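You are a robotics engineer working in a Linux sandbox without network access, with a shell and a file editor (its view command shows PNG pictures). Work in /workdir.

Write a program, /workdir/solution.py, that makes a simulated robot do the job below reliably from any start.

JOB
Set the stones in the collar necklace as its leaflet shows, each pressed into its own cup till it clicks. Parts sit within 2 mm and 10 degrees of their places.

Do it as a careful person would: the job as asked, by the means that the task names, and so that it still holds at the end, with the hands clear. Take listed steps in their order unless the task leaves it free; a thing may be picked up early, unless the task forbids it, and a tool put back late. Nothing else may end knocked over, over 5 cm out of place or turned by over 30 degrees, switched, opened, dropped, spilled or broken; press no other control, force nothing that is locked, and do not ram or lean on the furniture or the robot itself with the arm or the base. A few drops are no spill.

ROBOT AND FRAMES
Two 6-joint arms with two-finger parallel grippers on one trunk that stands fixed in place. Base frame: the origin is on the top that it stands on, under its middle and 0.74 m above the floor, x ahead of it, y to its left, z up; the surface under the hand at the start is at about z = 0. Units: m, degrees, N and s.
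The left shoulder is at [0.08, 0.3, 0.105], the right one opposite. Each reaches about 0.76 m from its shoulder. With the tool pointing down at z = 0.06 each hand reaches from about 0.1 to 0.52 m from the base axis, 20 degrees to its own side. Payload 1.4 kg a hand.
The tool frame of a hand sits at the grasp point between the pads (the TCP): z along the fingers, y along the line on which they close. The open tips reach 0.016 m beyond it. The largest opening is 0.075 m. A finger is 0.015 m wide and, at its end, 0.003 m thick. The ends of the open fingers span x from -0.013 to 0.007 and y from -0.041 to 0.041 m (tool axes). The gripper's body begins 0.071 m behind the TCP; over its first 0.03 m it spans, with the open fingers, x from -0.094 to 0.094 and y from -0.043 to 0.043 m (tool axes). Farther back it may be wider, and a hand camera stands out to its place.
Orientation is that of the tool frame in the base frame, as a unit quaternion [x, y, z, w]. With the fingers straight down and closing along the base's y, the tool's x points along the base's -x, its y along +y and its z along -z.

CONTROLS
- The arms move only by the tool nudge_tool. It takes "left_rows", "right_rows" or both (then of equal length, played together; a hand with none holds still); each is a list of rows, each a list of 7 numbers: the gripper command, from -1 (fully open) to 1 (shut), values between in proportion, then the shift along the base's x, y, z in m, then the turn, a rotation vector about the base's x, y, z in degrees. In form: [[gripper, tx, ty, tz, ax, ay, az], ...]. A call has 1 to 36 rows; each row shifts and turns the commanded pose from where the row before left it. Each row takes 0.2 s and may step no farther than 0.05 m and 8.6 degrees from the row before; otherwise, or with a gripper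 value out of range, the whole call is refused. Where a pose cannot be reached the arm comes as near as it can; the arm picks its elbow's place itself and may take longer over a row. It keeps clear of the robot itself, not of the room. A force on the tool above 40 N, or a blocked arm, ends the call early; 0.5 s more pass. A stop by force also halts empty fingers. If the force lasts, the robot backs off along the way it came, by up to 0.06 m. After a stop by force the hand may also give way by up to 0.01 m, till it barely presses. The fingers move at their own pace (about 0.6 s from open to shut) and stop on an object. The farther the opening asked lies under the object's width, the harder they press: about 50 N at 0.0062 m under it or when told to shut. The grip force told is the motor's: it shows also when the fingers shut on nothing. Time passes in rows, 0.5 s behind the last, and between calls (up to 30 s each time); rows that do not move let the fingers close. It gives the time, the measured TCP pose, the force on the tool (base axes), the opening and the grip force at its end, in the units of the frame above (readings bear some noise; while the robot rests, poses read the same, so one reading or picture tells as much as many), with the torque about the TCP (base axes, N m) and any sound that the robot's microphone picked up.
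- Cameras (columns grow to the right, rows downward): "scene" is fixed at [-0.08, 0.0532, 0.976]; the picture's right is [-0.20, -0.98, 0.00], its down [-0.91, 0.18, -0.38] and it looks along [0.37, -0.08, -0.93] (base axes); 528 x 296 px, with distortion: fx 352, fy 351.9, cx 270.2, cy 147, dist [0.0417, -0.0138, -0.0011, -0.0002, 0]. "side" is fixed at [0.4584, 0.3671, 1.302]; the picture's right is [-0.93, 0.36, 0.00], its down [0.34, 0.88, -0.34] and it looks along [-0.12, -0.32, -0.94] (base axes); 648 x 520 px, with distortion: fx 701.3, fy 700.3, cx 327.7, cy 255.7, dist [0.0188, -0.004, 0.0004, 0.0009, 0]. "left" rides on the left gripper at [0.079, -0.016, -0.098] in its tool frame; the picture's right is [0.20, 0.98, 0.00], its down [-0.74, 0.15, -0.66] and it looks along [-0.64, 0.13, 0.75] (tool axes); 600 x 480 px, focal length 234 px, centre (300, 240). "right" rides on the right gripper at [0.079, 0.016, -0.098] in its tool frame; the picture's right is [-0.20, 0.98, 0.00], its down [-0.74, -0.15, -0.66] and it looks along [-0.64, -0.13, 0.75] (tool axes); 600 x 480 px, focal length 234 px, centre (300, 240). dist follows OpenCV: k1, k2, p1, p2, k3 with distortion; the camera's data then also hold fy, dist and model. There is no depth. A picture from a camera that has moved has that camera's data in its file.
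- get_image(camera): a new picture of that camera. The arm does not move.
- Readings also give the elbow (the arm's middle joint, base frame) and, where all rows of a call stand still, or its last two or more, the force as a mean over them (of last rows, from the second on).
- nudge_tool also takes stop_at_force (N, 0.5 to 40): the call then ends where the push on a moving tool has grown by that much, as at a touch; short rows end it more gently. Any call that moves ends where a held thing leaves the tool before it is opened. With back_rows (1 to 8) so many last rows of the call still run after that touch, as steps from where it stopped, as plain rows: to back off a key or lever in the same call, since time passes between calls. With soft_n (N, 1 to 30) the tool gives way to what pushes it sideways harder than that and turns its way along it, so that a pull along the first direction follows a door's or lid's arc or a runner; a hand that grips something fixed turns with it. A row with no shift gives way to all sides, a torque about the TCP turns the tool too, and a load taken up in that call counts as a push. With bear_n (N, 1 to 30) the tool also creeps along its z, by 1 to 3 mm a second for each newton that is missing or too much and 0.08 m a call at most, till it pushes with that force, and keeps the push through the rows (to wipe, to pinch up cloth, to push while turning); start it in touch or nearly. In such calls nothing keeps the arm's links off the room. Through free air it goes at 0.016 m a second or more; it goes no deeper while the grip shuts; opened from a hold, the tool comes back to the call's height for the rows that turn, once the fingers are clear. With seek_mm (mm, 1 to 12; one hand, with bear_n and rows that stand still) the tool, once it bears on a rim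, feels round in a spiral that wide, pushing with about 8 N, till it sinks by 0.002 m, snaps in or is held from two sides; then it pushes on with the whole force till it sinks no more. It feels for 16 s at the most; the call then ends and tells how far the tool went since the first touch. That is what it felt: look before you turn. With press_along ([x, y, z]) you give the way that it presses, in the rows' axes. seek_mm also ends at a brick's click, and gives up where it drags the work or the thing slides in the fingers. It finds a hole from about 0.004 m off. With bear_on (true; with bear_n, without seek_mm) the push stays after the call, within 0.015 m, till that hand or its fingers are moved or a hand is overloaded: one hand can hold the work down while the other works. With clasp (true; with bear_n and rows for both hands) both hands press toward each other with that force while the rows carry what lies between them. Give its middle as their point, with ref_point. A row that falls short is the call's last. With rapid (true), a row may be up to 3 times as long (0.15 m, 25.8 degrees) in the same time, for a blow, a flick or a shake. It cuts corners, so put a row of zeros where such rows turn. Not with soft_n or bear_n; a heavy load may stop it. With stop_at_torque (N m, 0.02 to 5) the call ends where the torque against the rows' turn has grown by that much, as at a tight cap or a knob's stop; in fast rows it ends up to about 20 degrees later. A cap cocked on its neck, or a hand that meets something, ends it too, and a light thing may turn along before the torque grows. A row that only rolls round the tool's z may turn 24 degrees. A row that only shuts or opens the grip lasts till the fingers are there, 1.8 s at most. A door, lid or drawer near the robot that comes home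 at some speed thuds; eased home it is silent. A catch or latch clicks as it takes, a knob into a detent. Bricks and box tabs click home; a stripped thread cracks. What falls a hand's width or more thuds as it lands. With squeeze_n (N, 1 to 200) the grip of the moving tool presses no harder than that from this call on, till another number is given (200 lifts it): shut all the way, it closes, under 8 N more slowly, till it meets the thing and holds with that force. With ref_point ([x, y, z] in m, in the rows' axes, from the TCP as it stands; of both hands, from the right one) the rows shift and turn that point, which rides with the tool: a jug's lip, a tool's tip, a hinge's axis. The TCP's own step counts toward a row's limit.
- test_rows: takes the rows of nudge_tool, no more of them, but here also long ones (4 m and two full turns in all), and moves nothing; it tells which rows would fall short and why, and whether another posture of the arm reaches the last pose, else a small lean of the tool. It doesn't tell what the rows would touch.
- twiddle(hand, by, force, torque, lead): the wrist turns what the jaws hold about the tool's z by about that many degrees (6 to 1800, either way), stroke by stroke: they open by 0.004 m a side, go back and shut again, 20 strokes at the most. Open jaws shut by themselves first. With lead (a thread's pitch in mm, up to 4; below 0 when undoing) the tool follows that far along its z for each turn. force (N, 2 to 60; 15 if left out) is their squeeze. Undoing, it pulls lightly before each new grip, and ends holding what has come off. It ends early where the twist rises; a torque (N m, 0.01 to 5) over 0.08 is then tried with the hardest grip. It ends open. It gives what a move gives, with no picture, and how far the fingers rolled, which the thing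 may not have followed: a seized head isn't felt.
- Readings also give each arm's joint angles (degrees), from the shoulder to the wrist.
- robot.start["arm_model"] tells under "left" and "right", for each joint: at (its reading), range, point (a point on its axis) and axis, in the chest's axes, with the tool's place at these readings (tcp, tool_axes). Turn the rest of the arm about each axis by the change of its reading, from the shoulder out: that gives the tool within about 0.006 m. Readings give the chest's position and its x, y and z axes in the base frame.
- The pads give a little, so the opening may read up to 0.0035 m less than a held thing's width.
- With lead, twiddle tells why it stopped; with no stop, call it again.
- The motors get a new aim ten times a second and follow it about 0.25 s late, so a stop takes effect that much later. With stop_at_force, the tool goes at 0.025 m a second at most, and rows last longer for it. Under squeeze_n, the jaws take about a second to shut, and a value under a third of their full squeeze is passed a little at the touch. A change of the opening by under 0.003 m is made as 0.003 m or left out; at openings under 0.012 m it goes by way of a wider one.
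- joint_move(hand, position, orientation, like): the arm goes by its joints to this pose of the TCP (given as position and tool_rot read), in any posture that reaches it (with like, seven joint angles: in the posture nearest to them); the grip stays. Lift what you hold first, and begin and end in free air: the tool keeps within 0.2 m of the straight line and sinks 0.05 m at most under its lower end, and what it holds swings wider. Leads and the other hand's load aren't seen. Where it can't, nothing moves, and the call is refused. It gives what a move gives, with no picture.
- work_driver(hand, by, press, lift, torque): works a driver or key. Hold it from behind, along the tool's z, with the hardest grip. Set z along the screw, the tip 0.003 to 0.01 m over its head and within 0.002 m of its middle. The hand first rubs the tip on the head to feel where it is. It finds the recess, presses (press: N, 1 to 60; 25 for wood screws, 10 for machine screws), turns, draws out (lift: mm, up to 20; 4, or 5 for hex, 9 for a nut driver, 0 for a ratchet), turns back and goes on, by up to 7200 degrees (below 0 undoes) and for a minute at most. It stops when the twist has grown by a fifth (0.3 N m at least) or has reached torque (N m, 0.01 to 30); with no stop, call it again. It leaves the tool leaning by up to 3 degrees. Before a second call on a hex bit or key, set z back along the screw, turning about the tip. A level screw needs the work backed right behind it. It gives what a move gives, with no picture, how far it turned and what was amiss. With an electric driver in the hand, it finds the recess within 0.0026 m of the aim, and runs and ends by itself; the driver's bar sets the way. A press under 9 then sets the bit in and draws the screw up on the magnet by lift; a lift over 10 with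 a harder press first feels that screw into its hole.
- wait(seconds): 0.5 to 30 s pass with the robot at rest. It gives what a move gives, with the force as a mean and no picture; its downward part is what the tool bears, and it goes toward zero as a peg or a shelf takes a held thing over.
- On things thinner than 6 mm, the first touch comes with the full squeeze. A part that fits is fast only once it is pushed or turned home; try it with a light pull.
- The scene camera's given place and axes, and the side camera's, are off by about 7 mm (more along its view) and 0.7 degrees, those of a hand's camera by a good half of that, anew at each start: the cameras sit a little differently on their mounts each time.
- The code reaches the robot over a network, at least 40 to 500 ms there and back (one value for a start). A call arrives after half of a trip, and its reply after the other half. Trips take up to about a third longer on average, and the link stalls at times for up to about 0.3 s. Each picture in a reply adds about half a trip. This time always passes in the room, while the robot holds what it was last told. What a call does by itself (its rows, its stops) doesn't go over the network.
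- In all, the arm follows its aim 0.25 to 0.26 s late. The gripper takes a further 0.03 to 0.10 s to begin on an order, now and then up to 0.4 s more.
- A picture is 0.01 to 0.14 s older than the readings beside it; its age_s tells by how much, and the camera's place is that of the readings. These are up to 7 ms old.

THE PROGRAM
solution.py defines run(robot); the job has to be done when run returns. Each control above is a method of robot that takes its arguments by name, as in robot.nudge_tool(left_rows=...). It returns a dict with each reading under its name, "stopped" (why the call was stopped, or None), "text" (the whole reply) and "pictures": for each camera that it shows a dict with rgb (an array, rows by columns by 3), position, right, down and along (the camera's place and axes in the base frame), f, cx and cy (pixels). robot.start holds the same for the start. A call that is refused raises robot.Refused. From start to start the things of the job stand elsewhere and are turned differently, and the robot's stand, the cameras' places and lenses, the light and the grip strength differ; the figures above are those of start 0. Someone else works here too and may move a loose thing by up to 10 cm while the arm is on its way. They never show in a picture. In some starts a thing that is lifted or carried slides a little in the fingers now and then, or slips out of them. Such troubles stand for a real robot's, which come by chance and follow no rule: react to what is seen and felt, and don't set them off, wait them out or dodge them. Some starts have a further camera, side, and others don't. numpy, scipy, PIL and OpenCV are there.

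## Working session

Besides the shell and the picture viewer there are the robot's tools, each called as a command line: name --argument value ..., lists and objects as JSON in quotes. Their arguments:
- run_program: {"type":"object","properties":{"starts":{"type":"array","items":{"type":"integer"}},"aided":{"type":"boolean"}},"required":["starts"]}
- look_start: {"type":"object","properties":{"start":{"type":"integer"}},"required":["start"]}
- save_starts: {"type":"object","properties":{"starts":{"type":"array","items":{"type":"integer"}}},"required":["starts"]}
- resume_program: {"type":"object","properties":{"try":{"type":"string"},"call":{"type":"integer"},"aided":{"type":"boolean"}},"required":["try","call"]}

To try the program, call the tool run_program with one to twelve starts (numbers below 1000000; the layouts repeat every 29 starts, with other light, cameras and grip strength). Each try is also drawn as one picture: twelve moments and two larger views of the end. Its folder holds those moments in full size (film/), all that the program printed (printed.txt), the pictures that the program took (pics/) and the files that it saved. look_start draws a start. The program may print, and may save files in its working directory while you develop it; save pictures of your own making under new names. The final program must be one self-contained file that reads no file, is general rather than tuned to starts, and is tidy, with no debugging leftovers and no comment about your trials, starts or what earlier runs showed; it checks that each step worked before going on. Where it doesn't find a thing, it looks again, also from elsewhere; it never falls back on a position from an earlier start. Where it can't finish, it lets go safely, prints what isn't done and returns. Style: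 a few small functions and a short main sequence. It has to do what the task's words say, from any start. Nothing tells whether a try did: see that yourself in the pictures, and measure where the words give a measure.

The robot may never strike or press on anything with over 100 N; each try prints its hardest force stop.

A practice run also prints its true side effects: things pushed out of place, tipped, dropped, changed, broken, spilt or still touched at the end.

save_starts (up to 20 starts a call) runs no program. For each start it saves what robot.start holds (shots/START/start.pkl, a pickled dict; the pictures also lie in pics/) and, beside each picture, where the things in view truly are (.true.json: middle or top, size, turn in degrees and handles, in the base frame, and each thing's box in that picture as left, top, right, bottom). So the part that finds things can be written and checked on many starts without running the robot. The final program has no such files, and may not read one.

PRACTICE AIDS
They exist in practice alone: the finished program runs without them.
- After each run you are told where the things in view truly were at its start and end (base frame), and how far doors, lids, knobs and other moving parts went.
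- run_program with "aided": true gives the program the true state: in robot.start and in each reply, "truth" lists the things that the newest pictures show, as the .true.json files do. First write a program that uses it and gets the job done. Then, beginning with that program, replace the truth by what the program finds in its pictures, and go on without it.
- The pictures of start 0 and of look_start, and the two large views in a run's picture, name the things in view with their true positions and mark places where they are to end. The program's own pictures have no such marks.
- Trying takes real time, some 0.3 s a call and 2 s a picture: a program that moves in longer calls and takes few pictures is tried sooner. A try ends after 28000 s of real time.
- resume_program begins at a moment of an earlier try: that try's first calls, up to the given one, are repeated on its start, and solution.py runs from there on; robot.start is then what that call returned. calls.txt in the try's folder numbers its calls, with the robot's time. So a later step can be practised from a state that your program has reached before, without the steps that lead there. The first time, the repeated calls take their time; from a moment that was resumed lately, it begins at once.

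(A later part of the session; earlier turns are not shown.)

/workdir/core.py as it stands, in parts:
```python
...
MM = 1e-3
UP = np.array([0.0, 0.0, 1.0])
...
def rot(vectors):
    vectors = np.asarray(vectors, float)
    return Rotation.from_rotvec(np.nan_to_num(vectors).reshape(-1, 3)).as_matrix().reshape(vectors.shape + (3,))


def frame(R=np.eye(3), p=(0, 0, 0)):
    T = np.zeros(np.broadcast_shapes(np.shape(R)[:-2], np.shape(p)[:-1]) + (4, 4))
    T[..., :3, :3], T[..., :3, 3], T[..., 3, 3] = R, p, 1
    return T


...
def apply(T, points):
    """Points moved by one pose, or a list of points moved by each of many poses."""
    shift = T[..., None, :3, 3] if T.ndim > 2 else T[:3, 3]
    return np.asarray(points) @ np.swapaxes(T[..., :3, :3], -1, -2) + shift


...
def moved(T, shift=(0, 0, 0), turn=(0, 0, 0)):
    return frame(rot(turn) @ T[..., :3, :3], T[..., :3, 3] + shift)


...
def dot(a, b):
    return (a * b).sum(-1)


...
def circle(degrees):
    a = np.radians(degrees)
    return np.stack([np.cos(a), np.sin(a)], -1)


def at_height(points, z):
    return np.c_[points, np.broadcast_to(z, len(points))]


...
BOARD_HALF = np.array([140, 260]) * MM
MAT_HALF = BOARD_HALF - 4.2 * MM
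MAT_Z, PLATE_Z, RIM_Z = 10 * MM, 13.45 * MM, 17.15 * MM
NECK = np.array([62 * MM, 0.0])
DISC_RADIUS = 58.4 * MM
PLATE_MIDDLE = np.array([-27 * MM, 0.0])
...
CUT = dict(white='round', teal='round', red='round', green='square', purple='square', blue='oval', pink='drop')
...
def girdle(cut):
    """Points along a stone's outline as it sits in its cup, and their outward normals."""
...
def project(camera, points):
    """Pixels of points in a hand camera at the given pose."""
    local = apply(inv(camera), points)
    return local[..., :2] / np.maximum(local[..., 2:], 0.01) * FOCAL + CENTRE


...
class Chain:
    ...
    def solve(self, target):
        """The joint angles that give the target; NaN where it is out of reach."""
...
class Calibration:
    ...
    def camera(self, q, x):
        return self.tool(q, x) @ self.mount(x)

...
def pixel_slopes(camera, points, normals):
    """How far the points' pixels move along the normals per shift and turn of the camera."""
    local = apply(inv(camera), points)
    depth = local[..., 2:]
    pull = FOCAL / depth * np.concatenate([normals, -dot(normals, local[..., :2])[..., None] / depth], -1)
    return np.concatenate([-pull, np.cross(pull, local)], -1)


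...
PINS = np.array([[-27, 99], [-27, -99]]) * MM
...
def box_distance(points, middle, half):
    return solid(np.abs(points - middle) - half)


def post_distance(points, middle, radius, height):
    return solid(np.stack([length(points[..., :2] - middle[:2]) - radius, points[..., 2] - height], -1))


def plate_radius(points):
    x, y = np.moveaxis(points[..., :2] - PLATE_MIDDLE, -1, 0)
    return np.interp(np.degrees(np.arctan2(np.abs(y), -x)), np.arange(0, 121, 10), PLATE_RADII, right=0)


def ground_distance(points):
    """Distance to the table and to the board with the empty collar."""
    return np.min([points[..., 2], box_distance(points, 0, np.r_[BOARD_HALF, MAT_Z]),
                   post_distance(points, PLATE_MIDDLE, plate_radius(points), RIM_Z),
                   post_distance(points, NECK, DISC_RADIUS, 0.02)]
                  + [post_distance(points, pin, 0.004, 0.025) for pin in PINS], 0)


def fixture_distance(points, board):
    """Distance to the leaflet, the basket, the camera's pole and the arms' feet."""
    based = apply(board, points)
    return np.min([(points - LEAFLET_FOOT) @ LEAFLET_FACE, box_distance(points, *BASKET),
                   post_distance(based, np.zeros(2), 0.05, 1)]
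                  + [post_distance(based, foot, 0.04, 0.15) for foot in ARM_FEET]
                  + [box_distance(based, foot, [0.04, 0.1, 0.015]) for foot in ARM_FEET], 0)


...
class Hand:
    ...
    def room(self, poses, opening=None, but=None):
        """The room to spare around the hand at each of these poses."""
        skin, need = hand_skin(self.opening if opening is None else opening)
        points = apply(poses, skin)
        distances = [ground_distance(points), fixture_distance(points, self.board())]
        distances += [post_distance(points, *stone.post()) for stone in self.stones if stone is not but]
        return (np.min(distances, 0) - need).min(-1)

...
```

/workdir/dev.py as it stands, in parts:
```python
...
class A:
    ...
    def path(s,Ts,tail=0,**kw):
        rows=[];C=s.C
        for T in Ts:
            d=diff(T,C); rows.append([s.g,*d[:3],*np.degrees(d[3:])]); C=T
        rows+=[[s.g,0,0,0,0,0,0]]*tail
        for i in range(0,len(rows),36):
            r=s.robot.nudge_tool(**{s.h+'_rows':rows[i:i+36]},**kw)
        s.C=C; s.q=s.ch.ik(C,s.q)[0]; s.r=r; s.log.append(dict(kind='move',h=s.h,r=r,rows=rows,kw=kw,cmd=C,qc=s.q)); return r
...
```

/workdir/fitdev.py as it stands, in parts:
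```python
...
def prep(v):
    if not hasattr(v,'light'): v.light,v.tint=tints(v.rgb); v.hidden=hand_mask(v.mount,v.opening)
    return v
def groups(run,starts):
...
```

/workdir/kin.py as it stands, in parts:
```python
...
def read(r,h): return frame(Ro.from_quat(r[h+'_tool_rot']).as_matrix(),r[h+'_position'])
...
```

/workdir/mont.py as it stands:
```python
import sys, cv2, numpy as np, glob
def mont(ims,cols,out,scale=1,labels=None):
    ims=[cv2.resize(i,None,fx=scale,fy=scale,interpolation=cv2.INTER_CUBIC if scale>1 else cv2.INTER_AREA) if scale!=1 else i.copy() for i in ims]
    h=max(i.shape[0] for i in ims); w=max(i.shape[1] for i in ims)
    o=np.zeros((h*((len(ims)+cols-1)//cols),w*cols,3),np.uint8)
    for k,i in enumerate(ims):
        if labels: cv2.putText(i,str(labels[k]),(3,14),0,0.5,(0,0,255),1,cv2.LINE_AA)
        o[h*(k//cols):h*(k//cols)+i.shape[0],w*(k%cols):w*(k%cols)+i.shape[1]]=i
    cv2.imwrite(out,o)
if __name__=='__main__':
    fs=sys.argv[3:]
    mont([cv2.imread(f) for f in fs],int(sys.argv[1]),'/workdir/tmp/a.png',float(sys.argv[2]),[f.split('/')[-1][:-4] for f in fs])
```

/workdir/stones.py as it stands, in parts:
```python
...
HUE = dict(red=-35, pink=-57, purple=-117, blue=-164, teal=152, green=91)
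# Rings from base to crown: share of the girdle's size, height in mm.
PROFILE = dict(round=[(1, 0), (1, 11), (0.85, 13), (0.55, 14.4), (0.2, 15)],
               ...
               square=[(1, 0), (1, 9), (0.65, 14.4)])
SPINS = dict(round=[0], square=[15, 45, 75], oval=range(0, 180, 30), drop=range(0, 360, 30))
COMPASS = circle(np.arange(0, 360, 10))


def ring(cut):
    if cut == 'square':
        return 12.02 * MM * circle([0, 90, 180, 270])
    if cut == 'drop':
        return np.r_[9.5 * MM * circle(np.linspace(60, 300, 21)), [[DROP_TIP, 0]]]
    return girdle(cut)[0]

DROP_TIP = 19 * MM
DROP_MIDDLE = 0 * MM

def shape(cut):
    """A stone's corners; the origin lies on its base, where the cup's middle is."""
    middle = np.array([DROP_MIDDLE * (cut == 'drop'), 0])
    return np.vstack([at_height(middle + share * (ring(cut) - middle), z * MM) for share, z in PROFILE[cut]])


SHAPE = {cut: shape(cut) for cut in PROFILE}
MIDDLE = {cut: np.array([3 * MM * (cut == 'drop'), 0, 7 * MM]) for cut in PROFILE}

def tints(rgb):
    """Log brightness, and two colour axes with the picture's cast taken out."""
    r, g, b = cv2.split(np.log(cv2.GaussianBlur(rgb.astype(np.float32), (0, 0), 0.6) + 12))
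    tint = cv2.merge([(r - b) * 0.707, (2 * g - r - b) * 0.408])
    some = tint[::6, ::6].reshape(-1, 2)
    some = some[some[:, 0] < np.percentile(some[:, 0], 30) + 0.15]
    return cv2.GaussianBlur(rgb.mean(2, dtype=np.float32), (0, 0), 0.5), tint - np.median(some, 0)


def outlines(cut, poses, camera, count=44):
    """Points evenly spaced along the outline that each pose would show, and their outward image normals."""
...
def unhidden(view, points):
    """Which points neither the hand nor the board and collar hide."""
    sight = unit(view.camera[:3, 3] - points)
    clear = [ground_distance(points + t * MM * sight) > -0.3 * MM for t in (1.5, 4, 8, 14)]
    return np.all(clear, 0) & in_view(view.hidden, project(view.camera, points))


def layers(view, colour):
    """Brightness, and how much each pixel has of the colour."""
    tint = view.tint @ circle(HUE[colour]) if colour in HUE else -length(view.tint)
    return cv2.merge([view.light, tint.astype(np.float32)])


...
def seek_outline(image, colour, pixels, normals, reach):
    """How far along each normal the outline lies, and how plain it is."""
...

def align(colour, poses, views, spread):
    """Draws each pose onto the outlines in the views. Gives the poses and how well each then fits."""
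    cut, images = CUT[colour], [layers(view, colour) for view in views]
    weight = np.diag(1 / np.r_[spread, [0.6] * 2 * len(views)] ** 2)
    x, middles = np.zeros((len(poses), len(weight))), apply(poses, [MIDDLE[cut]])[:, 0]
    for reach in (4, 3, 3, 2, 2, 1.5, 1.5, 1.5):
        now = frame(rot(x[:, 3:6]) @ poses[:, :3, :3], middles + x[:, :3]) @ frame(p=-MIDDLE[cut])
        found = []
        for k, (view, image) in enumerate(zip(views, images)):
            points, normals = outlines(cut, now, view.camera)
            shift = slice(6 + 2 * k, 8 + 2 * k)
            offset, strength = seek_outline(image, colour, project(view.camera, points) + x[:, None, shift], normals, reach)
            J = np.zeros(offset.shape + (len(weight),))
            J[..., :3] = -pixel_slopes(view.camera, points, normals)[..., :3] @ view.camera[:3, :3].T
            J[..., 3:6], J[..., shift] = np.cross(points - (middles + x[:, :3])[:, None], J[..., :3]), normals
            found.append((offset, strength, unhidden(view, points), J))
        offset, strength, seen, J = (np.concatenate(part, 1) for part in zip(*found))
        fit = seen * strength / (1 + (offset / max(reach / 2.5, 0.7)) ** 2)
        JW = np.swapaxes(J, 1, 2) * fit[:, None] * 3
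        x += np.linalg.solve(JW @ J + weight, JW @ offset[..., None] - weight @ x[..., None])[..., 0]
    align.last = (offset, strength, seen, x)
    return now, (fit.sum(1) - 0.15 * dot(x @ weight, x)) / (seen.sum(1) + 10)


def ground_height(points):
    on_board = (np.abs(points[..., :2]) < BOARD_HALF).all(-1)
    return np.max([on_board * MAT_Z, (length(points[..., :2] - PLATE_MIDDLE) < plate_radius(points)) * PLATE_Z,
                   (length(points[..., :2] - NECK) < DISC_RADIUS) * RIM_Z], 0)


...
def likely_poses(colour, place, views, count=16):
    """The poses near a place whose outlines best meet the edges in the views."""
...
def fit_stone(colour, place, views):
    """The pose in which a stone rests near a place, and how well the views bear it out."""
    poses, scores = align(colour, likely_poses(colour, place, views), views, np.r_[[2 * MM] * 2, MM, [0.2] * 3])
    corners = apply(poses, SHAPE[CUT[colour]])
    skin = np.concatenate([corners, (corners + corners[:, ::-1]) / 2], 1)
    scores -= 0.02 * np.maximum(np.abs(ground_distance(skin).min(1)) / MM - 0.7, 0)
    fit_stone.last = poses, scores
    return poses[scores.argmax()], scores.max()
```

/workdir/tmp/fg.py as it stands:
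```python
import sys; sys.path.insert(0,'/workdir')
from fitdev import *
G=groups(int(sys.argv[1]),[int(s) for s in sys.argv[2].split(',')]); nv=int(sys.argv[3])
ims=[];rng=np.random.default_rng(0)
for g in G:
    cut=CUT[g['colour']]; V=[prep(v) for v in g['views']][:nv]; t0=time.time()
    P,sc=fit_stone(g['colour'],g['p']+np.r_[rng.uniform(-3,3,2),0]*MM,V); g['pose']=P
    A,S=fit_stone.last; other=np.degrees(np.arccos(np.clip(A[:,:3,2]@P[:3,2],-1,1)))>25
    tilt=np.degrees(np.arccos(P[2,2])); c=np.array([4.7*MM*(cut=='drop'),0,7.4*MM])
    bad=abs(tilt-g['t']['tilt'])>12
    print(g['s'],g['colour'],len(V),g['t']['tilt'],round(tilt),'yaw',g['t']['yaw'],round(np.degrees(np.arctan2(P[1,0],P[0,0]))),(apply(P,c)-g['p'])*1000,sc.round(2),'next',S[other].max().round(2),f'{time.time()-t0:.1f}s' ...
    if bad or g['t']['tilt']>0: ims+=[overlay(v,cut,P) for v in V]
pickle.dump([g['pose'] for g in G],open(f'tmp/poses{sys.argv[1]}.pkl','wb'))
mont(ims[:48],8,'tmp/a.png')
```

run_program --starts '[2,14,17,26,23,28]' --aided true

```text
start 2: the program ran to its end; ended at 190 s after 109 calls; force stops 0; side effects: none; picture: runs/014_start2/film.png
truly, at the start (base frame, m): teal round stone middle [0.468, 0.099, 0.018], turned 94.0 degrees; teal round stone middle [0.461, 0.158, 0.018], turned -158.0 degrees; teal round stone middle [0.509, -0.128, 0.008], turned -19.0 degrees; red round stone middle [0.312, 0.285, 0.008], turned 3.0 degrees; red round stone middle [0.473, -0.14, 0.018], turned -38.0 degrees; white round stone middle [0.299, -0.261, 0.018], turned 123.0 degrees; white round stone middle [0.389, -0.155, 0.018], turned 49.0 degrees; purple square stone middle [0.381, 0.123, 0.017], turned -26.0 degrees; purple square stone middle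 [0.225, 0.184, 0.017], turned -153.0 degrees; green square stone middle [0.182, -0.114, 0.007], turned 37.0 degrees; green square stone middle [0.417, 0.175, 0.017], turned 155.0 degrees; blue oval stone middle [0.175, 0.174, 0.008], turned 66.0 degrees; pink drop stone middle [0.195, -0.064, 0.007], turned 126.0 degrees; teal t-shirt middle [0.356, -0.562, 0.036], its own corners (two of the hem, then the upper outer ends) [[0.36, -0.641, 0.005], [0.352, -0.569, 0.005], [0.454, -0.513, 0.005], [0.279, -0.617, 0.005]], the middle of its top edge [0.379, -0.478, 0.009], 20% lying open; white basket middle [0.365, -0.565, 0.043], turned 0.0 degrees; short brown ring cone middle [0.675, 0.295, 0.028], turned -90.0 degrees
truly, at the end (base frame, m): teal round stone middle [0.468, 0.099, 0.018], turned 94.0 degrees; teal round stone middle [0.461, 0.158, 0.018], turned -158.0 degrees; teal round stone middle [0.509, -0.128, 0.008], turned -19.0 degrees; red round stone middle [0.312, 0.285, 0.008], turned 3.0 degrees; red round stone middle [0.473, -0.14, 0.018], turned -38.0 degrees; white round stone middle [0.299, -0.261, 0.018], turned 123.0 degrees; white round stone middle [0.389, -0.155, 0.018], turned 49.0 degrees; purple square stone middle [0.381, 0.123, 0.017], turned -26.0 degrees; purple square stone middle [0.225, 0.184, 0.017], turned -153.0 degrees; green square stone middle [0.182, -0.114, 0.007], turned 37.0 degrees; green square stone middle [0.417, 0.175, 0.017], turned 155.0 degrees; blue oval stone middle [0.175, 0.174, 0.008], turned 66.0 degrees; pink drop stone middle [0.195, -0.064, 0.007], turned 126.0 degrees; teal t-shirt middle [0.356, -0.562, 0.036], its own corners (two of the hem, then the upper outer ends) [[0.36, -0.641, 0.005], [0.352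, -0.569, 0.005], [0.454, -0.513, 0.005], [0.279, -0.617, 0.005]], the middle of its top edge [0.379, -0.478, 0.009], 20% lying open; white basket middle [0.365, -0.565, 0.043], turned 0.0 degrees
f f 386 400 437 305 210 79 83 19 75 266 185 True
f f 352 394 411 238 201 108 87 23 97 260 108 True
blue 0 [29, 31, 34]; purp 0 [23, 36, 354]; red  90 [43, 24, 0]; purp 0 [55, 315, 362]; pink 90 [197, 148, 65]; 2 18

start 14: the program ran to its end; ended at 212 s after 119 calls; force stops 0; side effects: none; picture: runs/014_start14/film.png
truly, at the start (base frame, m): teal round stone middle [0.442, 0.149, 0.018], turned -142.0 degrees; teal round stone middle [0.483, -0.144, 0.018], turned -138.0 degrees; teal round stone middle [0.375, -0.141, 0.018], turned -32.0 degrees; red round stone middle [0.31, 0.283, 0.008], turned 0.0 degrees; red round stone middle [0.523, -0.189, 0.008], turned -135.0 degrees; white round stone middle [0.269, -0.247, 0.018], turned -139.0 degrees; white round stone middle [0.455, -0.198, 0.018], turned 47.0 degrees; purple square stone middle [0.508, 0.165, 0.013], turned 9.0 degrees; purple square stone middle [0.263, 0.27, 0.007], turned -175.0 degrees; green square stone middle [0.184, -0.189, 0.007], turned -145.0 degrees; green square stone middle [0.346, 0.203, 0.017], turned 167.0 degrees; blue oval stone middle [0.187, 0.229, 0.008], turned 74.0 degrees; pink drop stone middle [0.306, -0.288, 0.014], turned -3.0 degrees; teal t-shirt middle [0.356, -0.562, 0.036], its own corners (two of the hem, then the upper outer ends) [[0.36, -0.641, 0.005], [0.352, -0.569, 0.005], [0.454, -0.513, 0.005], [0.279, -0.617, 0.005]], the middle of its top edge [0.379, -0.478, 0.009], 20% lying open; white basket middle [0.365, -0.565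, 0.043], turned 0.0 degrees; short brown ring cone middle [0.675, 0.295, 0.028], turned -90.0 degrees
truly, at the end (base frame, m): teal round stone middle [0.442, 0.149, 0.018], turned -142.0 degrees; teal round stone middle [0.483, -0.144, 0.018], turned -138.0 degrees; teal round stone middle [0.375, -0.141, 0.018], turned -32.0 degrees; red round stone middle [0.31, 0.283, 0.008], turned 0.0 degrees; red round stone middle [0.523, -0.189, 0.008], turned -135.0 degrees; white round stone middle [0.269, -0.247, 0.018], turned -139.0 degrees; white round stone middle [0.455, -0.198, 0.018], turned 47.0 degrees; purple square stone middle [0.508, 0.165, 0.013], turned 9.0 degrees; purple square stone middle [0.263, 0.27, 0.007], turned -175.0 degrees; green square stone middle [0.184, -0.189, 0.007], turned -145.0 degrees; green square stone middle [0.346, 0.203, 0.017], turned 167.0 degrees; blue oval stone middle [0.187, 0.229, 0.008], turned 74.0 degrees; pink drop stone middle [0.306, -0.288, 0.014], turned -3.0 degrees; teal t-shirt middle [0.356, -0.562, 0.036], its own corners (two of the hem, then the upper outer ends) [[0.36, -0.641, 0.005], [0.352, -0.569, 0.005], [0.454, -0.513, 0.005], [0.279, -0.617, 0.005]], the middle of its top edge [0.379, -0.478, 0.009], 20% lying open; white basket middle [0.365, -0.565, 0.043], turned 0.0 degrees
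f f 376 392 395 300 197 69 83 20 75 277 97 True
f f 371 358 365 227 183 124 108 25 96 247 78 True
blue 0 [40, 30, 22]; purp 0 [0, 30, 56]; red  90 [41, 24, 0]; purp 43 [38, 55, 28]; pink 33 [29, 47, 100]; red  180 [32, 34, 40]; 4 22

start 17: the program ran to its end; ended at 206 s after 117 calls; force stops 0; side effects: none; picture: runs/014_start17/film.png
truly, at the start (base frame, m): teal round stone middle [0.4, 0.051, 0.018], turned -88.0 degrees; teal round stone middle [0.436, 0.12, 0.018], turned -37.0 degrees; teal round stone middle [0.399, -0.222, 0.018], turned 148.0 degrees; red round stone middle [0.362, 0.224, 0.008], turned -117.0 degrees; red round stone middle [0.37, -0.28, 0.018], turned 149.0 degrees; white round stone middle [0.206, -0.292, 0.008], turned 131.0 degrees; white round stone middle [0.48, -0.245, 0.018], turned -136.0 degrees; purple square stone middle [0.479, 0.06, 0.017], turned 19.0 degrees; purple square stone middle [0.184, 0.114, 0.009], turned -160.0 degrees; green square stone middle [0.182, -0.218, 0.007], turned 112.0 degrees; green square stone middle [0.488, 0.125, 0.017], turned 85.0 degrees; blue oval stone middle [0.246, 0.234, 0.008], turned -46.0 degrees; pink drop stone middle [0.36, -0.34, 0.013], turned -171.0 degrees; black project board middle [0.36, -0.07, 0.01], turned -90.0 degrees; collar necklace middle [0.365, -0.07, 0.013], turned -90.0 degrees; short brown ring cone middle [0.675, 0.245, 0.028], turned -90.0 degrees
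truly, at the end (base frame, m): teal round stone middle [0.4, 0.051, 0.018], turned -88.0 degrees; teal round stone middle [0.436, 0.12, 0.018], turned -37.0 degrees; teal round stone middle [0.399, -0.222, 0.018], turned 148.0 degrees; red round stone middle [0.362, 0.224, 0.008], turned -117.0 degrees; red round stone middle [0.37, -0.28, 0.018], turned 149.0 degrees; white round stone middle [0.206, -0.292, 0.008], turned 131.0 degrees; white round stone middle [0.48, -0.245, 0.018], turned -136.0 degrees; purple square stone middle [0.479, 0.06, 0.017], turned 19.0 degrees; purple square stone middle [0.184, 0.114, 0.009], turned -160.0 degrees; green square stone middle [0.182, -0.218, 0.007], turned 112.0 degrees; green square stone middle [0.488, 0.125, 0.017], turned 85.0 degrees; blue oval stone middle [0.246, 0.234, 0.008], turned -46.0 degrees; pink drop stone middle [0.36, -0.34, 0.013], turned -171.0 degrees; teal t-shirt middle [0.356, -0.612, 0.036], its own corners (two of the hem, then the upper outer ends) [[0.36, -0.691, 0.005], [0.352, -0.619, 0.005], [0.454, -0.563, 0.005], [0.279, -0.667, 0.005]], the middle of its top edge [0.379, -0.528, 0.009], 20% lying open; white basket middle [0.365, -0.615, 0.043], turned 0.0 degrees; collar necklace middle [0.365, -0.07, 0.013], turned -90.0 degrees
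f f 404 394 425 315 213 55 55 0 61 206 171 True
f f 379 410 469 287 211 120 136 54 146 222 52 True
purp 90 [27, 39, 46]; blue 0 [30, 19, 0]; red  90 [0, 25, 46]; purp 0 [156, 34, 36]; whit 0 [41, 40, 30]; pink 30 [33, 22, 55]; 0 20

start 26: the program ran to its end; ended at 232 s after 126 calls; force stops 0; side effects: none; picture: runs/014_start26/film.png
truly, at the start (base frame, m): teal round stone middle [0.34, 0.235, 0.018], turned -68.0 degrees; teal round stone middle [0.36, 0.18, 0.018], turned 106.0 degrees; teal round stone middle [0.46, -0.057, 0.008], turned 35.0 degrees; red round stone middle [0.406, 0.27, 0.018], turned -167.0 degrees; red round stone middle [0.359, -0.188, 0.018], turned -111.0 degrees; white round stone middle [0.199, -0.201, 0.018], turned 83.0 degrees; white round stone middle [0.458, -0.177, 0.008], turned 90.0 degrees; purple square stone middle [0.437, 0.164, 0.017], turned 21.0 degrees; purple square stone middle [0.2, 0.317, 0.007], turned -45.0 degrees; green square stone middle [0.156, -0.134, 0.009], turned 4.0 degrees; green square stone middle [0.466, 0.254, 0.009], turned -69.0 degrees; blue oval stone middle [0.13, 0.184, 0.008], turned -147.0 degrees; pink drop stone middle [0.133, -0.198, 0.008], turned 144.0 degrees; teal t-shirt middle [0.306, -0.512, 0.036], its own corners (two of the hem, then the upper outer ends) [[0.31, -0.591, 0.005], [0.302, -0.519, 0.005], [0.404, -0.463, 0.005], [0.229, -0.567, 0.005]], the middle of its top edge [0.329, -0.428, 0.009], 20% lying open; short brown ring cone middle [0.625, 0.345, 0.028], turned -90.0 degrees; white basket middle [0.315, -0.515, 0.043], turned 0.0 degrees
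truly, at the end (base frame, m): teal round stone middle [0.34, 0.235, 0.018], turned -68.0 degrees; teal round stone middle [0.36, 0.18, 0.018], turned 106.0 degrees; teal round stone middle [0.46, -0.057, 0.008], turned 35.0 degrees; red round stone middle [0.406, 0.27, 0.018], turned -167.0 degrees; red round stone middle [0.359, -0.188, 0.018], turned -111.0 degrees; white round stone middle [0.199, -0.201, 0.018], turned 83.0 degrees; white round stone middle [0.458, -0.177, 0.008], turned 90.0 degrees; purple square stone middle [0.437, 0.164, 0.017], turned 21.0 degrees; purple square stone middle [0.2, 0.317, 0.007], turned -45.0 degrees; green square stone middle [0.156, -0.134, 0.009], turned 4.0 degrees; green square stone middle [0.466, 0.254, 0.009], turned -69.0 degrees; blue oval stone middle [0.13, 0.184, 0.008], turned -147.0 degrees; pink drop stone middle [0.133, -0.198, 0.008], turned 144.0 degrees; teal t-shirt middle [0.306, -0.512, 0.036], its own corners (two of the hem, then the upper outer ends) [[0.31, -0.591, 0.005], [0.302, -0.519, 0.005], [0.404, -0.463, 0.005], [0.229, -0.567, 0.005]], the middle of its top edge [0.329, -0.428, 0.009], 20% lying open; white basket middle [0.315, -0.515, 0.043], turned 0.0 degrees; short beige ring cone middle [0.625, 0.455, 0.028], turned -90.0 degrees
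f f 328 388 407 228 171 81 93 46 124 240 116 True
f f 365 340 350 176 168 68 75 29 76 180 212 True
blue 0 [50, 251, 187]; purp 0 [17, 78, 42]; purp 0 [78, 33, 37]; gree 90 [25, 20, 115]; pink 0 [24, 35, 24]; gree 90 [24, 25, 101]; whit 90 [23, 35, 44]; 0 23

start 23: the program ran to its end; ended at 177 s after 106 calls; force stops 0; side effects: none; picture: runs/014_start23/film.png
truly, at the start (base frame, m): teal round stone middle [0.438, 0.096, 0.018], turned -59.0 degrees; teal round stone middle [0.497, 0.074, 0.018], turned -3.0 degrees; teal round stone middle [0.464, -0.195, 0.018], turned 101.0 degrees; red round stone middle [0.473, 0.229, 0.008], turned 4.0 degrees; red round stone middle [0.424, -0.259, 0.018], turned -49.0 degrees; white round stone middle [0.226, -0.226, 0.018], turned -128.0 degrees; white round stone middle [0.477, -0.281, 0.018], turned 128.0 degrees; purple square stone middle [0.392, 0.062, 0.017], turned 116.0 degrees; purple square stone middle [0.231, 0.12, 0.017], turned 72.0 degrees; green square stone middle [0.162, -0.242, 0.007], turned 116.0 degrees; green square stone middle [0.486, 0.132, 0.017], turned 73.0 degrees; blue oval stone middle [0.19, 0.188, 0.008], turned -26.0 degrees; pink drop stone middle [0.305, -0.344, 0.007], turned 179.0 degrees; black project board middle [0.36, -0.07, 0.01], turned -90.0 degrees; collar necklace middle [0.365, -0.07, 0.013], turned -90.0 degrees; short brown ring cone middle [0.675, 0.245, 0.028], turned -90.0 degrees
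truly, at the end (base frame, m): teal round stone middle [0.438, 0.096, 0.018], turned -59.0 degrees; teal round stone middle [0.497, 0.074, 0.018], turned -3.0 degrees; teal round stone middle [0.464, -0.195, 0.018], turned 101.0 degrees; red round stone middle [0.473, 0.229, 0.008], turned 4.0 degrees; red round stone middle [0.424, -0.259, 0.018], turned -49.0 degrees; white round stone middle [0.226, -0.226, 0.018], turned -128.0 degrees; white round stone middle [0.477, -0.281, 0.018], turned 128.0 degrees; purple square stone middle [0.392, 0.062, 0.017], turned 116.0 degrees; purple square stone middle [0.231, 0.12, 0.017], turned 72.0 degrees; green square stone middle [0.162, -0.242, 0.007], turned 116.0 degrees; green square stone middle [0.486, 0.132, 0.017], turned 73.0 degrees; blue oval stone middle [0.19, 0.188, 0.008], turned -26.0 degrees; pink drop stone middle [0.305, -0.344, 0.007], turned 179.0 degrees; teal t-shirt middle [0.356, -0.612, 0.036], its own corners (two of the hem, then the upper outer ends) [[0.36, -0.691, 0.005], [0.352, -0.619, 0.005], [0.454, -0.563, 0.005], [0.279, -0.667, 0.005]], the middle of its top edge [0.379, -0.528, 0.009], 20% lying open; white basket middle [0.365, -0.615, 0.043], turned 0.0 degrees; collar necklace middle [0.365, -0.07, 0.013], turned -90.0 degrees
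f f 359 385 404 330 231 49 60 22 59 231 182 True
f f 346 381 429 288 231 82 114 54 141 210 41 True
blue 180 [31, 28, 29]; purp 0 [25, 23, 56]; purp 0 [165, 89, 126]; red  90 [17, 19, 32]; pink 90 [29, 51, 31]; 0 15

start 28: the program ran to its end; ended at 223 s after 132 calls; force stops 0; side effects: none; picture: runs/014_start28/film.png
truly, at the start (base frame, m): teal round stone middle [0.414, 0.103, 0.018], turned -160.0 degrees; teal round stone middle [0.311, 0.021, 0.018], turned 137.0 degrees; teal round stone middle [0.318, -0.262, 0.018], turned -108.0 degrees; red round stone middle [0.291, 0.15, 0.008], turned 129.0 degrees; red round stone middle [0.375, -0.292, 0.018], turned -26.0 degrees; white round stone middle [0.125, -0.316, 0.008], turned -84.0 degrees; white round stone middle [0.349, -0.327, 0.018], turned -134.0 degrees; purple square stone middle [0.291, 0.099, 0.017], turned -9.0 degrees; purple square stone middle [0.192, 0.039, 0.017], turned -70.0 degrees; green square stone middle [0.307, -0.369, 0.017], turned -69.0 degrees; green square stone middle [0.368, 0.086, 0.017], turned 73.0 degrees; blue oval stone middle [0.185, 0.177, 0.009], turned -103.0 degrees; pink drop stone middle [0.256, -0.409, 0.008], turned 129.0 degrees; collar leaflet middle [0.58, -0.194, 0.133], turned -89.0 degrees; black project board middle [0.31, -0.12, 0.01], turned -90.0 degrees; collar necklace middle [0.315, -0.12, 0.013], turned -90.0 degrees
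truly, at the end (base frame, m): teal round stone middle [0.414, 0.103, 0.018], turned -160.0 degrees; teal round stone middle [0.311, 0.021, 0.018], turned 137.0 degrees; teal round stone middle [0.318, -0.262, 0.018], turned -108.0 degrees; red round stone middle [0.291, 0.15, 0.008], turned 129.0 degrees; red round stone middle [0.375, -0.292, 0.018], turned -26.0 degrees; white round stone middle [0.125, -0.316, 0.008], turned -84.0 degrees; white round stone middle [0.349, -0.327, 0.018], turned -134.0 degrees; purple square stone middle [0.291, 0.099, 0.017], turned -9.0 degrees; purple square stone middle [0.192, 0.039, 0.017], turned -70.0 degrees; green square stone middle [0.307, -0.369, 0.017], turned -69.0 degrees; green square stone middle [0.368, 0.086, 0.017], turned 73.0 degrees; blue oval stone middle [0.185, 0.177, 0.009], turned -103.0 degrees; pink drop stone middle [0.256, -0.409, 0.008], turned 129.0 degrees; teal t-shirt middle [0.306, -0.662, 0.036], its own corners (two of the hem, then the upper outer ends) [[0.31, -0.741, 0.005], [0.302, -0.669, 0.005], [0.404, -0.613, 0.005], [0.229, -0.717, 0.005]], the middle of its top edge [0.329, -0.578, 0.009], 20% lying open; white basket middle [0.315, -0.665, 0.043], turned 0.0 degrees; collar necklace middle [0.315, -0.12, 0.013], turned -90.0 degrees
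f f 351 368 370 177 141 46 33 0 51 147 235 True
f f 440 401 456 266 257 187 138 82 226 205 69 True
blue 145 [35, 26, 19]; purp 0 [142, 112, 132]; purp 0 [101, 79, 54]; whit 90 [45, 37, 63]; pink 0 [20, 46, 27]; 18 41
```

```bash
cd /workdir
cat > tmp/shape.py <<'EOF'
import sys; sys.path.insert(0,'/workdir')
from fitdev import *
import core
cut=sys.argv[1]
G=[g for g in groups(14,(2,14,17,26,23,28))+groups(13,(4,11,28,16)) if CUT[g['colour']]==cut and len(g['views'])>=3][:22]
for g in G:
    V=[prep(v) for v in g['views']]; fit_stone(g['colour'],g['p'],V); A,S=fit_stone.last
    tilt=np.degrees(np.arccos(np.clip(A[:,2,2],-1,1))); g['pose']=A[np.argmax(S-1.0*(np.abs(tilt-g['t']['tilt'])>15))]
    for v in V: v.img=layers(v,g['colour'])
stones.layers=lambda v,c:v.img
base=ring(cut)
names=dict(square='sx hw s1 h',round='sx hw z1 z2 h',oval='sx sy hw z1 z2 h',drop='sx tip mid hw z1 z2 h')[cut].split()
p=dict(sx=1,sy=1,hw=10 if cut=='square' else 11,s1=.62,h=14.4 if cut=='square' else 15,z1=13,z2=14.4,tip=19,mid=0)
step=dict(sx=.02,sy=.02,hw=.6,s1=.04,h=.4,z1=.5,z2=.4,tip=.6,mid=1.5)
def build(p):
    r=base*[p['sx'],p['sy'] if cut=='oval' else p['sx']]
    if cut=='drop': r[-1,0]=p['tip']*MM
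    m=np.array([p['mid']*MM,0])
    prof=[(1,0),(1,p['hw']),(p['s1'],p['h'])] if cut=='square' else [(1,0),(1,p['hw']),(.85,p['z1']),(.55,p['z2']),(.2,p['h'])]
    SHAPE[cut]=np.vstack([at_height(m+s*(r-m),z*MM) for s,z in prof])
def score(p,keep=False):
    build(p); tot=[]
    for g in G:
        P=g['pose'].copy(); flat=g['t']['tilt'] not in range(10,60)
        if g['t']['tilt'] in(0,180):
            z=P[:3,2]; P=moved(P@frame(p=MIDDLE[cut]),turn=np.cross(z,UP*np.sign(z[2])))@frame(p=-MIDDLE[cut])
        if flat: P[2,3]+=(0.01 if g['p'][2]>0.0155 else 0)-apply(P,SHAPE[cut])[:,2].min()
        r=0.01 if g['t']['tilt'] in(0,180) else .1
        A,S=align(g['colour'],P[None],g['views'],np.r_[2*MM,2*MM,(.5 if flat else 2)*MM,r,r,.2]); tot.append(S[0])
        if keep: g['pose']=A[0]; g['dz']=align.last[3][0,2]*1000
    return np.mean(tot)
best=score(p,True)
for it in range(5):
    for n in names:
        s=step[n]*(1 if it<3 else .6); a,b=score({**p,n:p[n]-s}),score({**p,n:p[n]+s}); c=a+b-2*best
        p[n]+=s*np.clip(-(b-a)/2/c if c<0 else np.sign(b-a),-1.2,1.2); best=score(p,True)
    print(cut,len(G),round(best,3),{n:round(float(p[n]),3) for n in names},flush=True)
print(np.array([g['dz'] for g in G]))
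EOF
(python tmp/shape.py square; python tmp/shape.py oval) > tmp/s1.txt 2>&1 & (python tmp/shape.py round; python tmp/shape.py drop) > tmp/s2.txt 2>&1; wait; cat tmp/s1.txt tmp/s2.txt
```

```text
square 22 0.45 {'sx': 0.991, 'hw': 10.593, 's1': 0.581, 'h': 13.92}
square 22 0.451 {'sx': 0.992, 'hw': 10.425, 's1': 0.604, 'h': 13.851}
square 22 0.453 {'sx': 0.994, 'hw': 10.293, 's1': 0.652, 'h': 13.654}
square 22 0.453 {'sx': 0.994, 'hw': 10.215, 's1': 0.654, 'h': 13.636}
square 22 0.453 {'sx': 0.995, 'hw': 10.199, 's1': 0.652, 'h': 13.633}
[ 0.2  0.8  0.7 -0.   0.6  0.5  0.9  0.8  0.1  0.3  1.   1.   0.9  1.1  0.6  0.9  0.3  0.7  1.1  0.6  0.8  1.2]
oval 10 0.508 {'sx': 0.976, 'sy': 0.976, 'hw': 10.28, 'z1': 12.935, 'z2': 14.434, 'h': 15.009}
oval 10 0.508 {'sx': 0.974, 'sy': 0.977, 'hw': 10.369, 'z1': 12.945, 'z2': 14.444, 'h': 15.033}
oval 10 0.512 {'sx': 0.972, 'sy': 0.975, 'hw': 10.437, 'z1': 12.972, 'z2': 14.044, 'h': 14.775}
oval 10 0.513 {'sx': 0.972, 'sy': 0.975, 'hw': 10.472, 'z1': 12.986, 'z2': 14.332, 'h': 14.801}
oval 10 0.513 {'sx': 0.972, 'sy': 0.975, 'hw': 10.508, 'z1': 13.02, 'z2': 14.276, 'h': 15.089}
[ 0.4  0.3  0.5  0.7 -0.3 -0.3  0.4 -0.3 -1.   0. ]
round 15 0.571 {'sx': 0.995, 'hw': 11.121, 'z1': 12.807, 'z2': 13.92, 'h': 15.079}
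round 15 0.569 {'sx': 0.996, 'hw': 11.023, 'z1': 12.784, 'z2': 13.52, 'h': 15.187}
round 15 0.571 {'sx': 0.998, 'hw': 10.951, 'z1': 12.769, 'z2': 13.481, 'h': 15.219}
round 15 0.57 {'sx': 0.999, 'hw': 10.916, 'z1': 12.77, 'z2': 13.481, 'h': 14.979}
round 15 0.57 {'sx': 1.0, 'hw': 10.992, 'z1': 12.756, 'z2': 13.481, 'h': 14.739}
[ 0.  -0.1 -0.4 -1.2  1.  -0.  -0.1  0.1  0.3  0.9  0.8  0.7  0.9  0.9  0.8]
drop 10 0.409 {'sx': 0.976, 'tip': 18.717, 'mid': 1.8, 'hw': 10.763, 'z1': 12.962, 'z2': 13.92, 'h': 14.662}
drop 10 0.41 {'sx': 0.977, 'tip': 18.807, 'mid': 2.602, 'hw': 10.745, 'z1': 12.92, 'z2': 13.52, 'h': 14.709}
drop 10 0.408 {'sx': 0.977, 'tip': 18.84, 'mid': 1.217, 'hw': 10.709, 'z1': 12.916, 'z2': 13.538, 'h': 14.879}
drop 10 0.409 {'sx': 0.977, 'tip': 18.871, 'mid': 1.776, 'hw': 10.673, 'z1': 12.937, 'z2': 13.538, 'h': 15.119}
drop 10 0.409 {'sx': 0.977, 'tip': 18.861, 'mid': 1.706, 'hw': 10.683, 'z1': 12.874, 'z2': 13.538, 'h': 15.064}
[ 0.1  0.   0.   1.3  0.3  0.6  0.2 -0.   0.6  0.9]
```

```bash
cd /workdir && python - <<'EOF'
s=open('core.py').read()
s=s.replace("MAT_Z, PLATE_Z, RIM_Z = 10 * MM, 13.45 * MM, 17.15 * MM","MAT_Z, BOARD_Z, PLATE_Z, RIM_Z = np.array([10, 10.6, 13.45, 17.15]) * MM")
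s=s.replace("box_distance(points, 0, np.r_[BOARD_HALF, MAT_Z])","box_distance(points, 0, np.r_[BOARD_HALF, BOARD_Z])")
a=s.index("def ground_distance("); b=s.index("def fixture_distance(")
s=s[:a]+'''def ground_distance(points, plate_z=PLATE_Z):
    """Distance to the table and to the board with the collar, taken as a flat plate."""
    return np.min([points[..., 2], box_distance(points, 0, np.r_[BOARD_HALF, BOARD_Z]),
                   post_distance(points, PLATE_MIDDLE, plate_radius(points), plate_z),
                   post_distance(points, NECK, DISC_RADIUS, RIM_Z)], 0)


'''+s[b:]
s=s.replace('''                   post_distance(based, np.zeros(2), 0.05, 1)]
''','''                   post_distance(based, np.zeros(2), 0.05, 1), post_distance(points, NECK, DISC_RADIUS, 0.02)]
                  + [post_distance(points, pin, 0.004, 0.025) for pin in PINS]
''').replace("Distance to the leaflet, the basket, the camera's pole and the arms' feet.","Distance to the leaflet, the basket, the camera's pole, the collar's holders and the arms' feet.")
s=s.replace("distances = [ground_distance(points), ","distances = [ground_distance(points, RIM_Z), ")
open('core.py','w').write(s)
s=open('stones.py').read()
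a=s.index("# Rings from"); b=s.index("def tints(")
s=s[:a]+'''SPINS = dict(round=[0], square=[15, 45, 75], oval=range(0, 180, 30), drop=range(0, 360, 30))
COMPASS = circle(np.arange(0, 360, 10))
MIDDLE = {cut: np.array([2 * (cut == 'drop'), 0, 7]) * MM for cut in SPINS}


def shape(cut, dense=False):
    """Points on a stone, ring by ring from base to crown; the origin is where the cup's middle will be."""
    ring = girdle(cut)[0] * (0.98 if cut in ('oval', 'drop') else 1)
    if cut == 'square':
        ring = np.r_[ring[:dense * len(ring):2], 12 * MM * circle([0, 90, 180, 270])]
    if cut == 'drop':
        ring = np.r_[ring, [[18.8 * MM, 0]]]
    rings = [(1, 0), (1, 10.2), (0.64, 13.9)] if cut == 'square' else [(1, 0), (1, 10.8), (0.85, 12.8), (0.5, 14.2), (0.2, 14.9)]
    rings += [(0.3, 0), (0.65, 0), (1, 3.5), (1, 7)] * dense
    return np.vstack([at_height(MIDDLE[cut][:2] + share * (ring - MIDDLE[cut][:2]), z * MM) for share, z in rings])


SHAPE, SKIN = ({cut: shape(cut, dense) for cut in SPINS} for dense in (False, True))


'''+s[b:]
s=s.replace("clear = [ground_distance(points + t * MM * sight) > -0.3 * MM for t in (1.5, 4, 8, 14)]","clear = [ground_distance(points + t * MM * sight, RIM_Z) > -MM for t in (2, 5, 9, 14)]")
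a=s.index("def align("); b=s.index("def ground_height(")
s=s[:a]+'''def resting(cut, poses):
    """The stone's points nearest the ground: their gaps to it, its normals there, and weights."""
    points = apply(poses, SKIN[cut])
    gaps = ground_distance(points)
    normals = np.stack([ground_distance(points + 1e-4 * e) - gaps for e in np.eye(3)], -1) / 1e-4
    near = np.exp((gaps.min(1, keepdims=True) - gaps) / (0.5 * MM))
    return points, gaps, normals, near / near.sum(1, keepdims=True)


def align(colour, poses, views, spread, grounded=True):
    """Draws each pose onto the outlines in the views. Gives the poses and how well each then fits."""
    cut, images = CUT[colour], [layers(view, colour) for view in views]
    weight = np.diag(1 / np.r_[spread, [0.6] * 2 * len(views)] ** 2)
    x, middles = np.zeros((len(poses), len(weight))), apply(poses, [MIDDLE[cut]])

    def slopes(points, pull):
        J = np.zeros(points.shape[:2] + (len(weight),))
        J[..., :3], J[..., 3:6] = pull, np.cross(points - middles - x[:, None, :3], pull)
        return J

    for reach in (4, 3, 3, 2, 2, 1.5, 1.5, 1.5):
        now = frame(rot(x[:, 3:6]) @ poses[:, :3, :3], middles[:, 0] + x[:, :3]) @ frame(p=-MIDDLE[cut])
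        found = []
        for k, (view, image) in enumerate(zip(views, images)):
            points, normals = outlines(cut, now, view.camera)
            shift = slice(6 + 2 * k, 8 + 2 * k)
            offset, strength = seek_outline(image, colour, project(view.camera, points) + x[:, None, shift], normals, reach)
            J = slopes(points, -pixel_slopes(view.camera, points, normals)[..., :3] @ view.camera[:3, :3].T)
            J[..., shift] = normals
            found.append((offset, strength, unhidden(view, points), J))
        offset, strength, seen, J = (np.concatenate(part, 1) for part in zip(*found))
        fit = seen * strength / (1 + (offset / max(reach / 2.5, 0.7)) ** 2)
        points, gaps, normals, near = resting(cut, now)
        hold = grounded * near / (0.25 * MM) ** 2
        J, offset = np.concatenate([J, slopes(points, normals)], 1), np.c_[offset, -gaps]
        JW = np.swapaxes(J, 1, 2) * np.c_[3 * fit, hold][:, None]
        x += np.linalg.solve(JW @ J + weight, JW @ offset[..., None] - weight @ x[..., None])[..., 0]
    strain = dot(x @ weight, x) + grounded * (gaps.min(1) / (0.3 * MM)) ** 2
    align.last = (offset, strength, seen, x)
    return now, (fit.sum(1) - 0.2 * strain) / (seen.sum(1) + 10)


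'''+s[b:]
s=s.replace("on_board * MAT_Z","on_board * BOARD_Z")
a=s.index("    poses, scores = align(colour, likely"); 
s=s[:a]+'''    poses, scores = align(colour, likely_poses(colour, place, views), views, np.r_[[3 * MM] * 3, [0.25] * 3])
    fit_stone.last = poses, scores
    return poses[scores.argmax()], scores.max()
'''
open('stones.py','w').write(s)
s=open('tmp/fg.py').read()
s=s.replace("if bad or g['t']['tilt']>0:","if bad or sc-S[other].max()<0.03:")
s=s.replace("mont(ims[:48]","if ims: mont(ims[:48]").replace("8,'tmp","9,'tmp")
open('tmp/fg.py','w').write(s)
EOF
python tmp/fg.py 13 4,11,28,16 3 > tmp/s1.txt; python tmp/fg.py 14 2,14,17,26,23,28 3; cat tmp/s1.txt | awk '{print $1,$2,$3,$4,$5,$(NF-4),$(NF-3),$(NF-2),$(NF-1),$NF}'
```

```text
2 blue 3 0 2 yaw 66.0 156 [ 0.4 -0.6 -0.4] 0.57 next 0.36 0.4s 
2 purple 3 0 2 yaw -153.0 26 [ 0.4 -1.3  0.8] 0.45 next 0.29 0.2s 
2 red 3 90 93 yaw 3.0 62 [ 0.8 -0.8 -0.1] 0.45 next 0.44 0.2s 
2 purple 3 0 1 yaw -26.0 64 [-0.1 -0.5  1.1] 0.59 next 0.36 0.2s 
2 pink 3 90 88 yaw 126.0 126 [-0.1  0.4  0.4] 0.39 next 0.31 0.5s 
14 blue 3 0 2 yaw 74.0 164 [-0.3 -0.7 -0.4] 0.5 next 0.28 0.4s 
14 purple 3 0 0 yaw -175.0 5 [ 0.5 -0.3  0.8] 0.48 next 0.34 0.2s 
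14 red 3 90 89 yaw 0.0 -32 [ 0.6 -1.  -0. ] 0.45 next 0.45 0.2s 
14 purple 3 43 40 yaw 9.0 9 [ 0.2 -0.1  0.1] 0.44 next 0.3 0.3s 
14 pink 3 33 31 yaw -3.0 89 [ 0.  -0.1  0.5] 0.27 next 0.27 0.6s 
14 red 3 180 13 yaw -135.0 81 [ 0.  -0.3  1.2] 0.35 next 0.35 0.3s BAD
17 purple 3 90 91 yaw -160.0 22 [ 0.7 -1.8 -0.2] 0.44 next 0.35 0.2s 
17 blue 3 0 2 yaw -46.0 44 [-0.1 -0.7 -0.3] 0.55 next 0.35 0.4s 
17 red 3 90 92 yaw -117.0 -126 [ 0.5 -1.5 -0.7] 0.45 next 0.42 0.3s 
17 purple 3 0 1 yaw 19.0 20 [ 0.3 -0.7  0.9] 0.55 next 0.33 0.2s 
17 white 3 0 2 yaw 131.0 -7 [ 0.3 -0.   0.1] 0.45 next 0.4 0.3s 
17 pink 3 30 27 yaw -171.0 -80 [-0.2  0.4  1.1] 0.38 next 0.34 0.6s 
26 blue 3 0 4 yaw -147.0 123 [ 0.3 -0.4 -0.1] 0.54 next 0.39 0.4s 
26 purple 3 0 2 yaw -45.0 44 [ 0.3 -0.4  1. ] 0.4 next 0.38 0.2s 
26 purple 3 0 1 yaw 21.0 21 [ 0.  -0.5  1.2] 0.47 next 0.34 0.2s 
26 green 3 90 89 yaw -69.0 110 [ 0.4  0.4 -0.3] 0.42 next 0.32 0.2s 
26 pink 3 0 1 yaw 144.0 -127 [-0.3  1.6  0.4] 0.3 next 0.25 0.4s 
26 green 3 90 93 yaw 4.0 5 [ 0.6  0.2 -0.3] 0.35 next 0.26 0.2s 
26 white 3 90 89 yaw 90.0 86 [ 0.6 -0.2 -0.1] 0.43 next 0.38 0.3s 
23 blue 3 180 177 yaw -26.0 -117 [-0.4  0.2 -0.6] 0.43 next 0.34 0.3s 
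23 purple 3 0 1 yaw 72.0 163 [ 0.3 -0.4  1.3] 0.36 next 0.25 0.2s 
23 purple 3 0 1 yaw 116.0 26 [ 0.3 -0.3  1.3] 0.47 next 0.31 0.2s 
23 red 3 90 91 yaw 4.0 -178 [ 0.8 -1.  -0.2] 0.36 next 0.33 0.2s 
23 pink 3 90 89 yaw 179.0 -180 [-1.  -0.3  0.4] 0.4 next 0.34 0.5s 
28 blue 3 145 150 yaw -103.0 -13 [ 0.5 -0.6 -0.3] 0.38 next 0.35 0.3s 
28 purple 3 0 1 yaw -70.0 21 [ 0.5 -0.3  1.2] 0.4 next 0.24 0.2s 
28 purple 3 0 1 yaw -9.0 81 [ 0.2 -0.2  1.4] 0.44 next 0.33 0.2s 
28 white 3 90 91 yaw -84.0 -91 [ 0.3 -0.2 -0.2] 0.44 next 0.42 0.2s 
28 pink 3 0 1 yaw 129.0 -141 [ 0.4  0.  -0.1] 0.44 next 0.29 0.4s 
4 blue 3 0 3 -0.4] 0.58 next 0.45 0.4s
4 purple 3 0 5 0.9] 0.48 next 0.4 0.2s
4 green 3 0 0 1.2] 0.51 next 0.38 0.2s
4 pink 3 90 87 0.3] 0.44 next 0.41 0.5s
4 white 3 0 2 -0.3] 0.49 next 0.42 0.3s
4 green 3 180 13 0.38 next 0.37 0.2s BAD
4 white 3 0 0 0.2] 0.78 next 0.65 0.3s
4 purple 3 0 1 ] 0.48 next 0.36 0.2s
4 red 1 135 133 ] 0.48 next 0.47 0.1s
11 blue 3 180 177 -0.7] 0.33 next 0.32 0.4s
11 purple 3 0 1 1.3] 0.45 next 0.31 0.3s
11 green 3 0 4 1.2] 0.35 next 0.32 0.2s
11 pink 3 180 176 -0.7] 0.42 next 0.38 0.5s
11 green 3 0 1 0.9] 0.5 next 0.43 0.2s
11 white 3 0 0 0.2] 0.79 next 0.62 0.3s
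11 white 3 0 0 0.2] 0.79 next 0.63 0.3s
28 blue 3 145 139 0.4] 0.45 next 0.38 0.4s
28 purple 3 0 2 1.4] 0.42 next 0.41 0.2s
28 purple 3 0 2 1.3] 0.41 next 0.32 0.2s
28 green 3 0 1 1.2] 0.43 next 0.3 0.2s
28 pink 3 0 1 -0.3] 0.42 next 0.36 0.5s
28 green 3 0 1 1.1] 0.47 next 0.41 0.2s
28 white 3 0 0 0.2] 0.77 next 0.62 0.3s
16 purple 1 0 4 0.5] 0.53 next 0.48 0.1s
16 blue 3 33 31 -0.2] 0.63 next 0.59 0.4s
16 green 3 0 0 1.2] 0.5 next 0.41 0.2s
16 purple 3 0 0 1.1] 0.52 next 0.43 0.2s
16 pink 3 0 2 ] 0.48 next 0.42 0.5s
16 green 3 0 1 0.9] 0.46 next 0.43 0.2s
16 white 3 0 1 0.3] 0.72 next 0.58 0.3s
16 white 3 0 1 0.2] 0.76 next 0.61 0.3s
```

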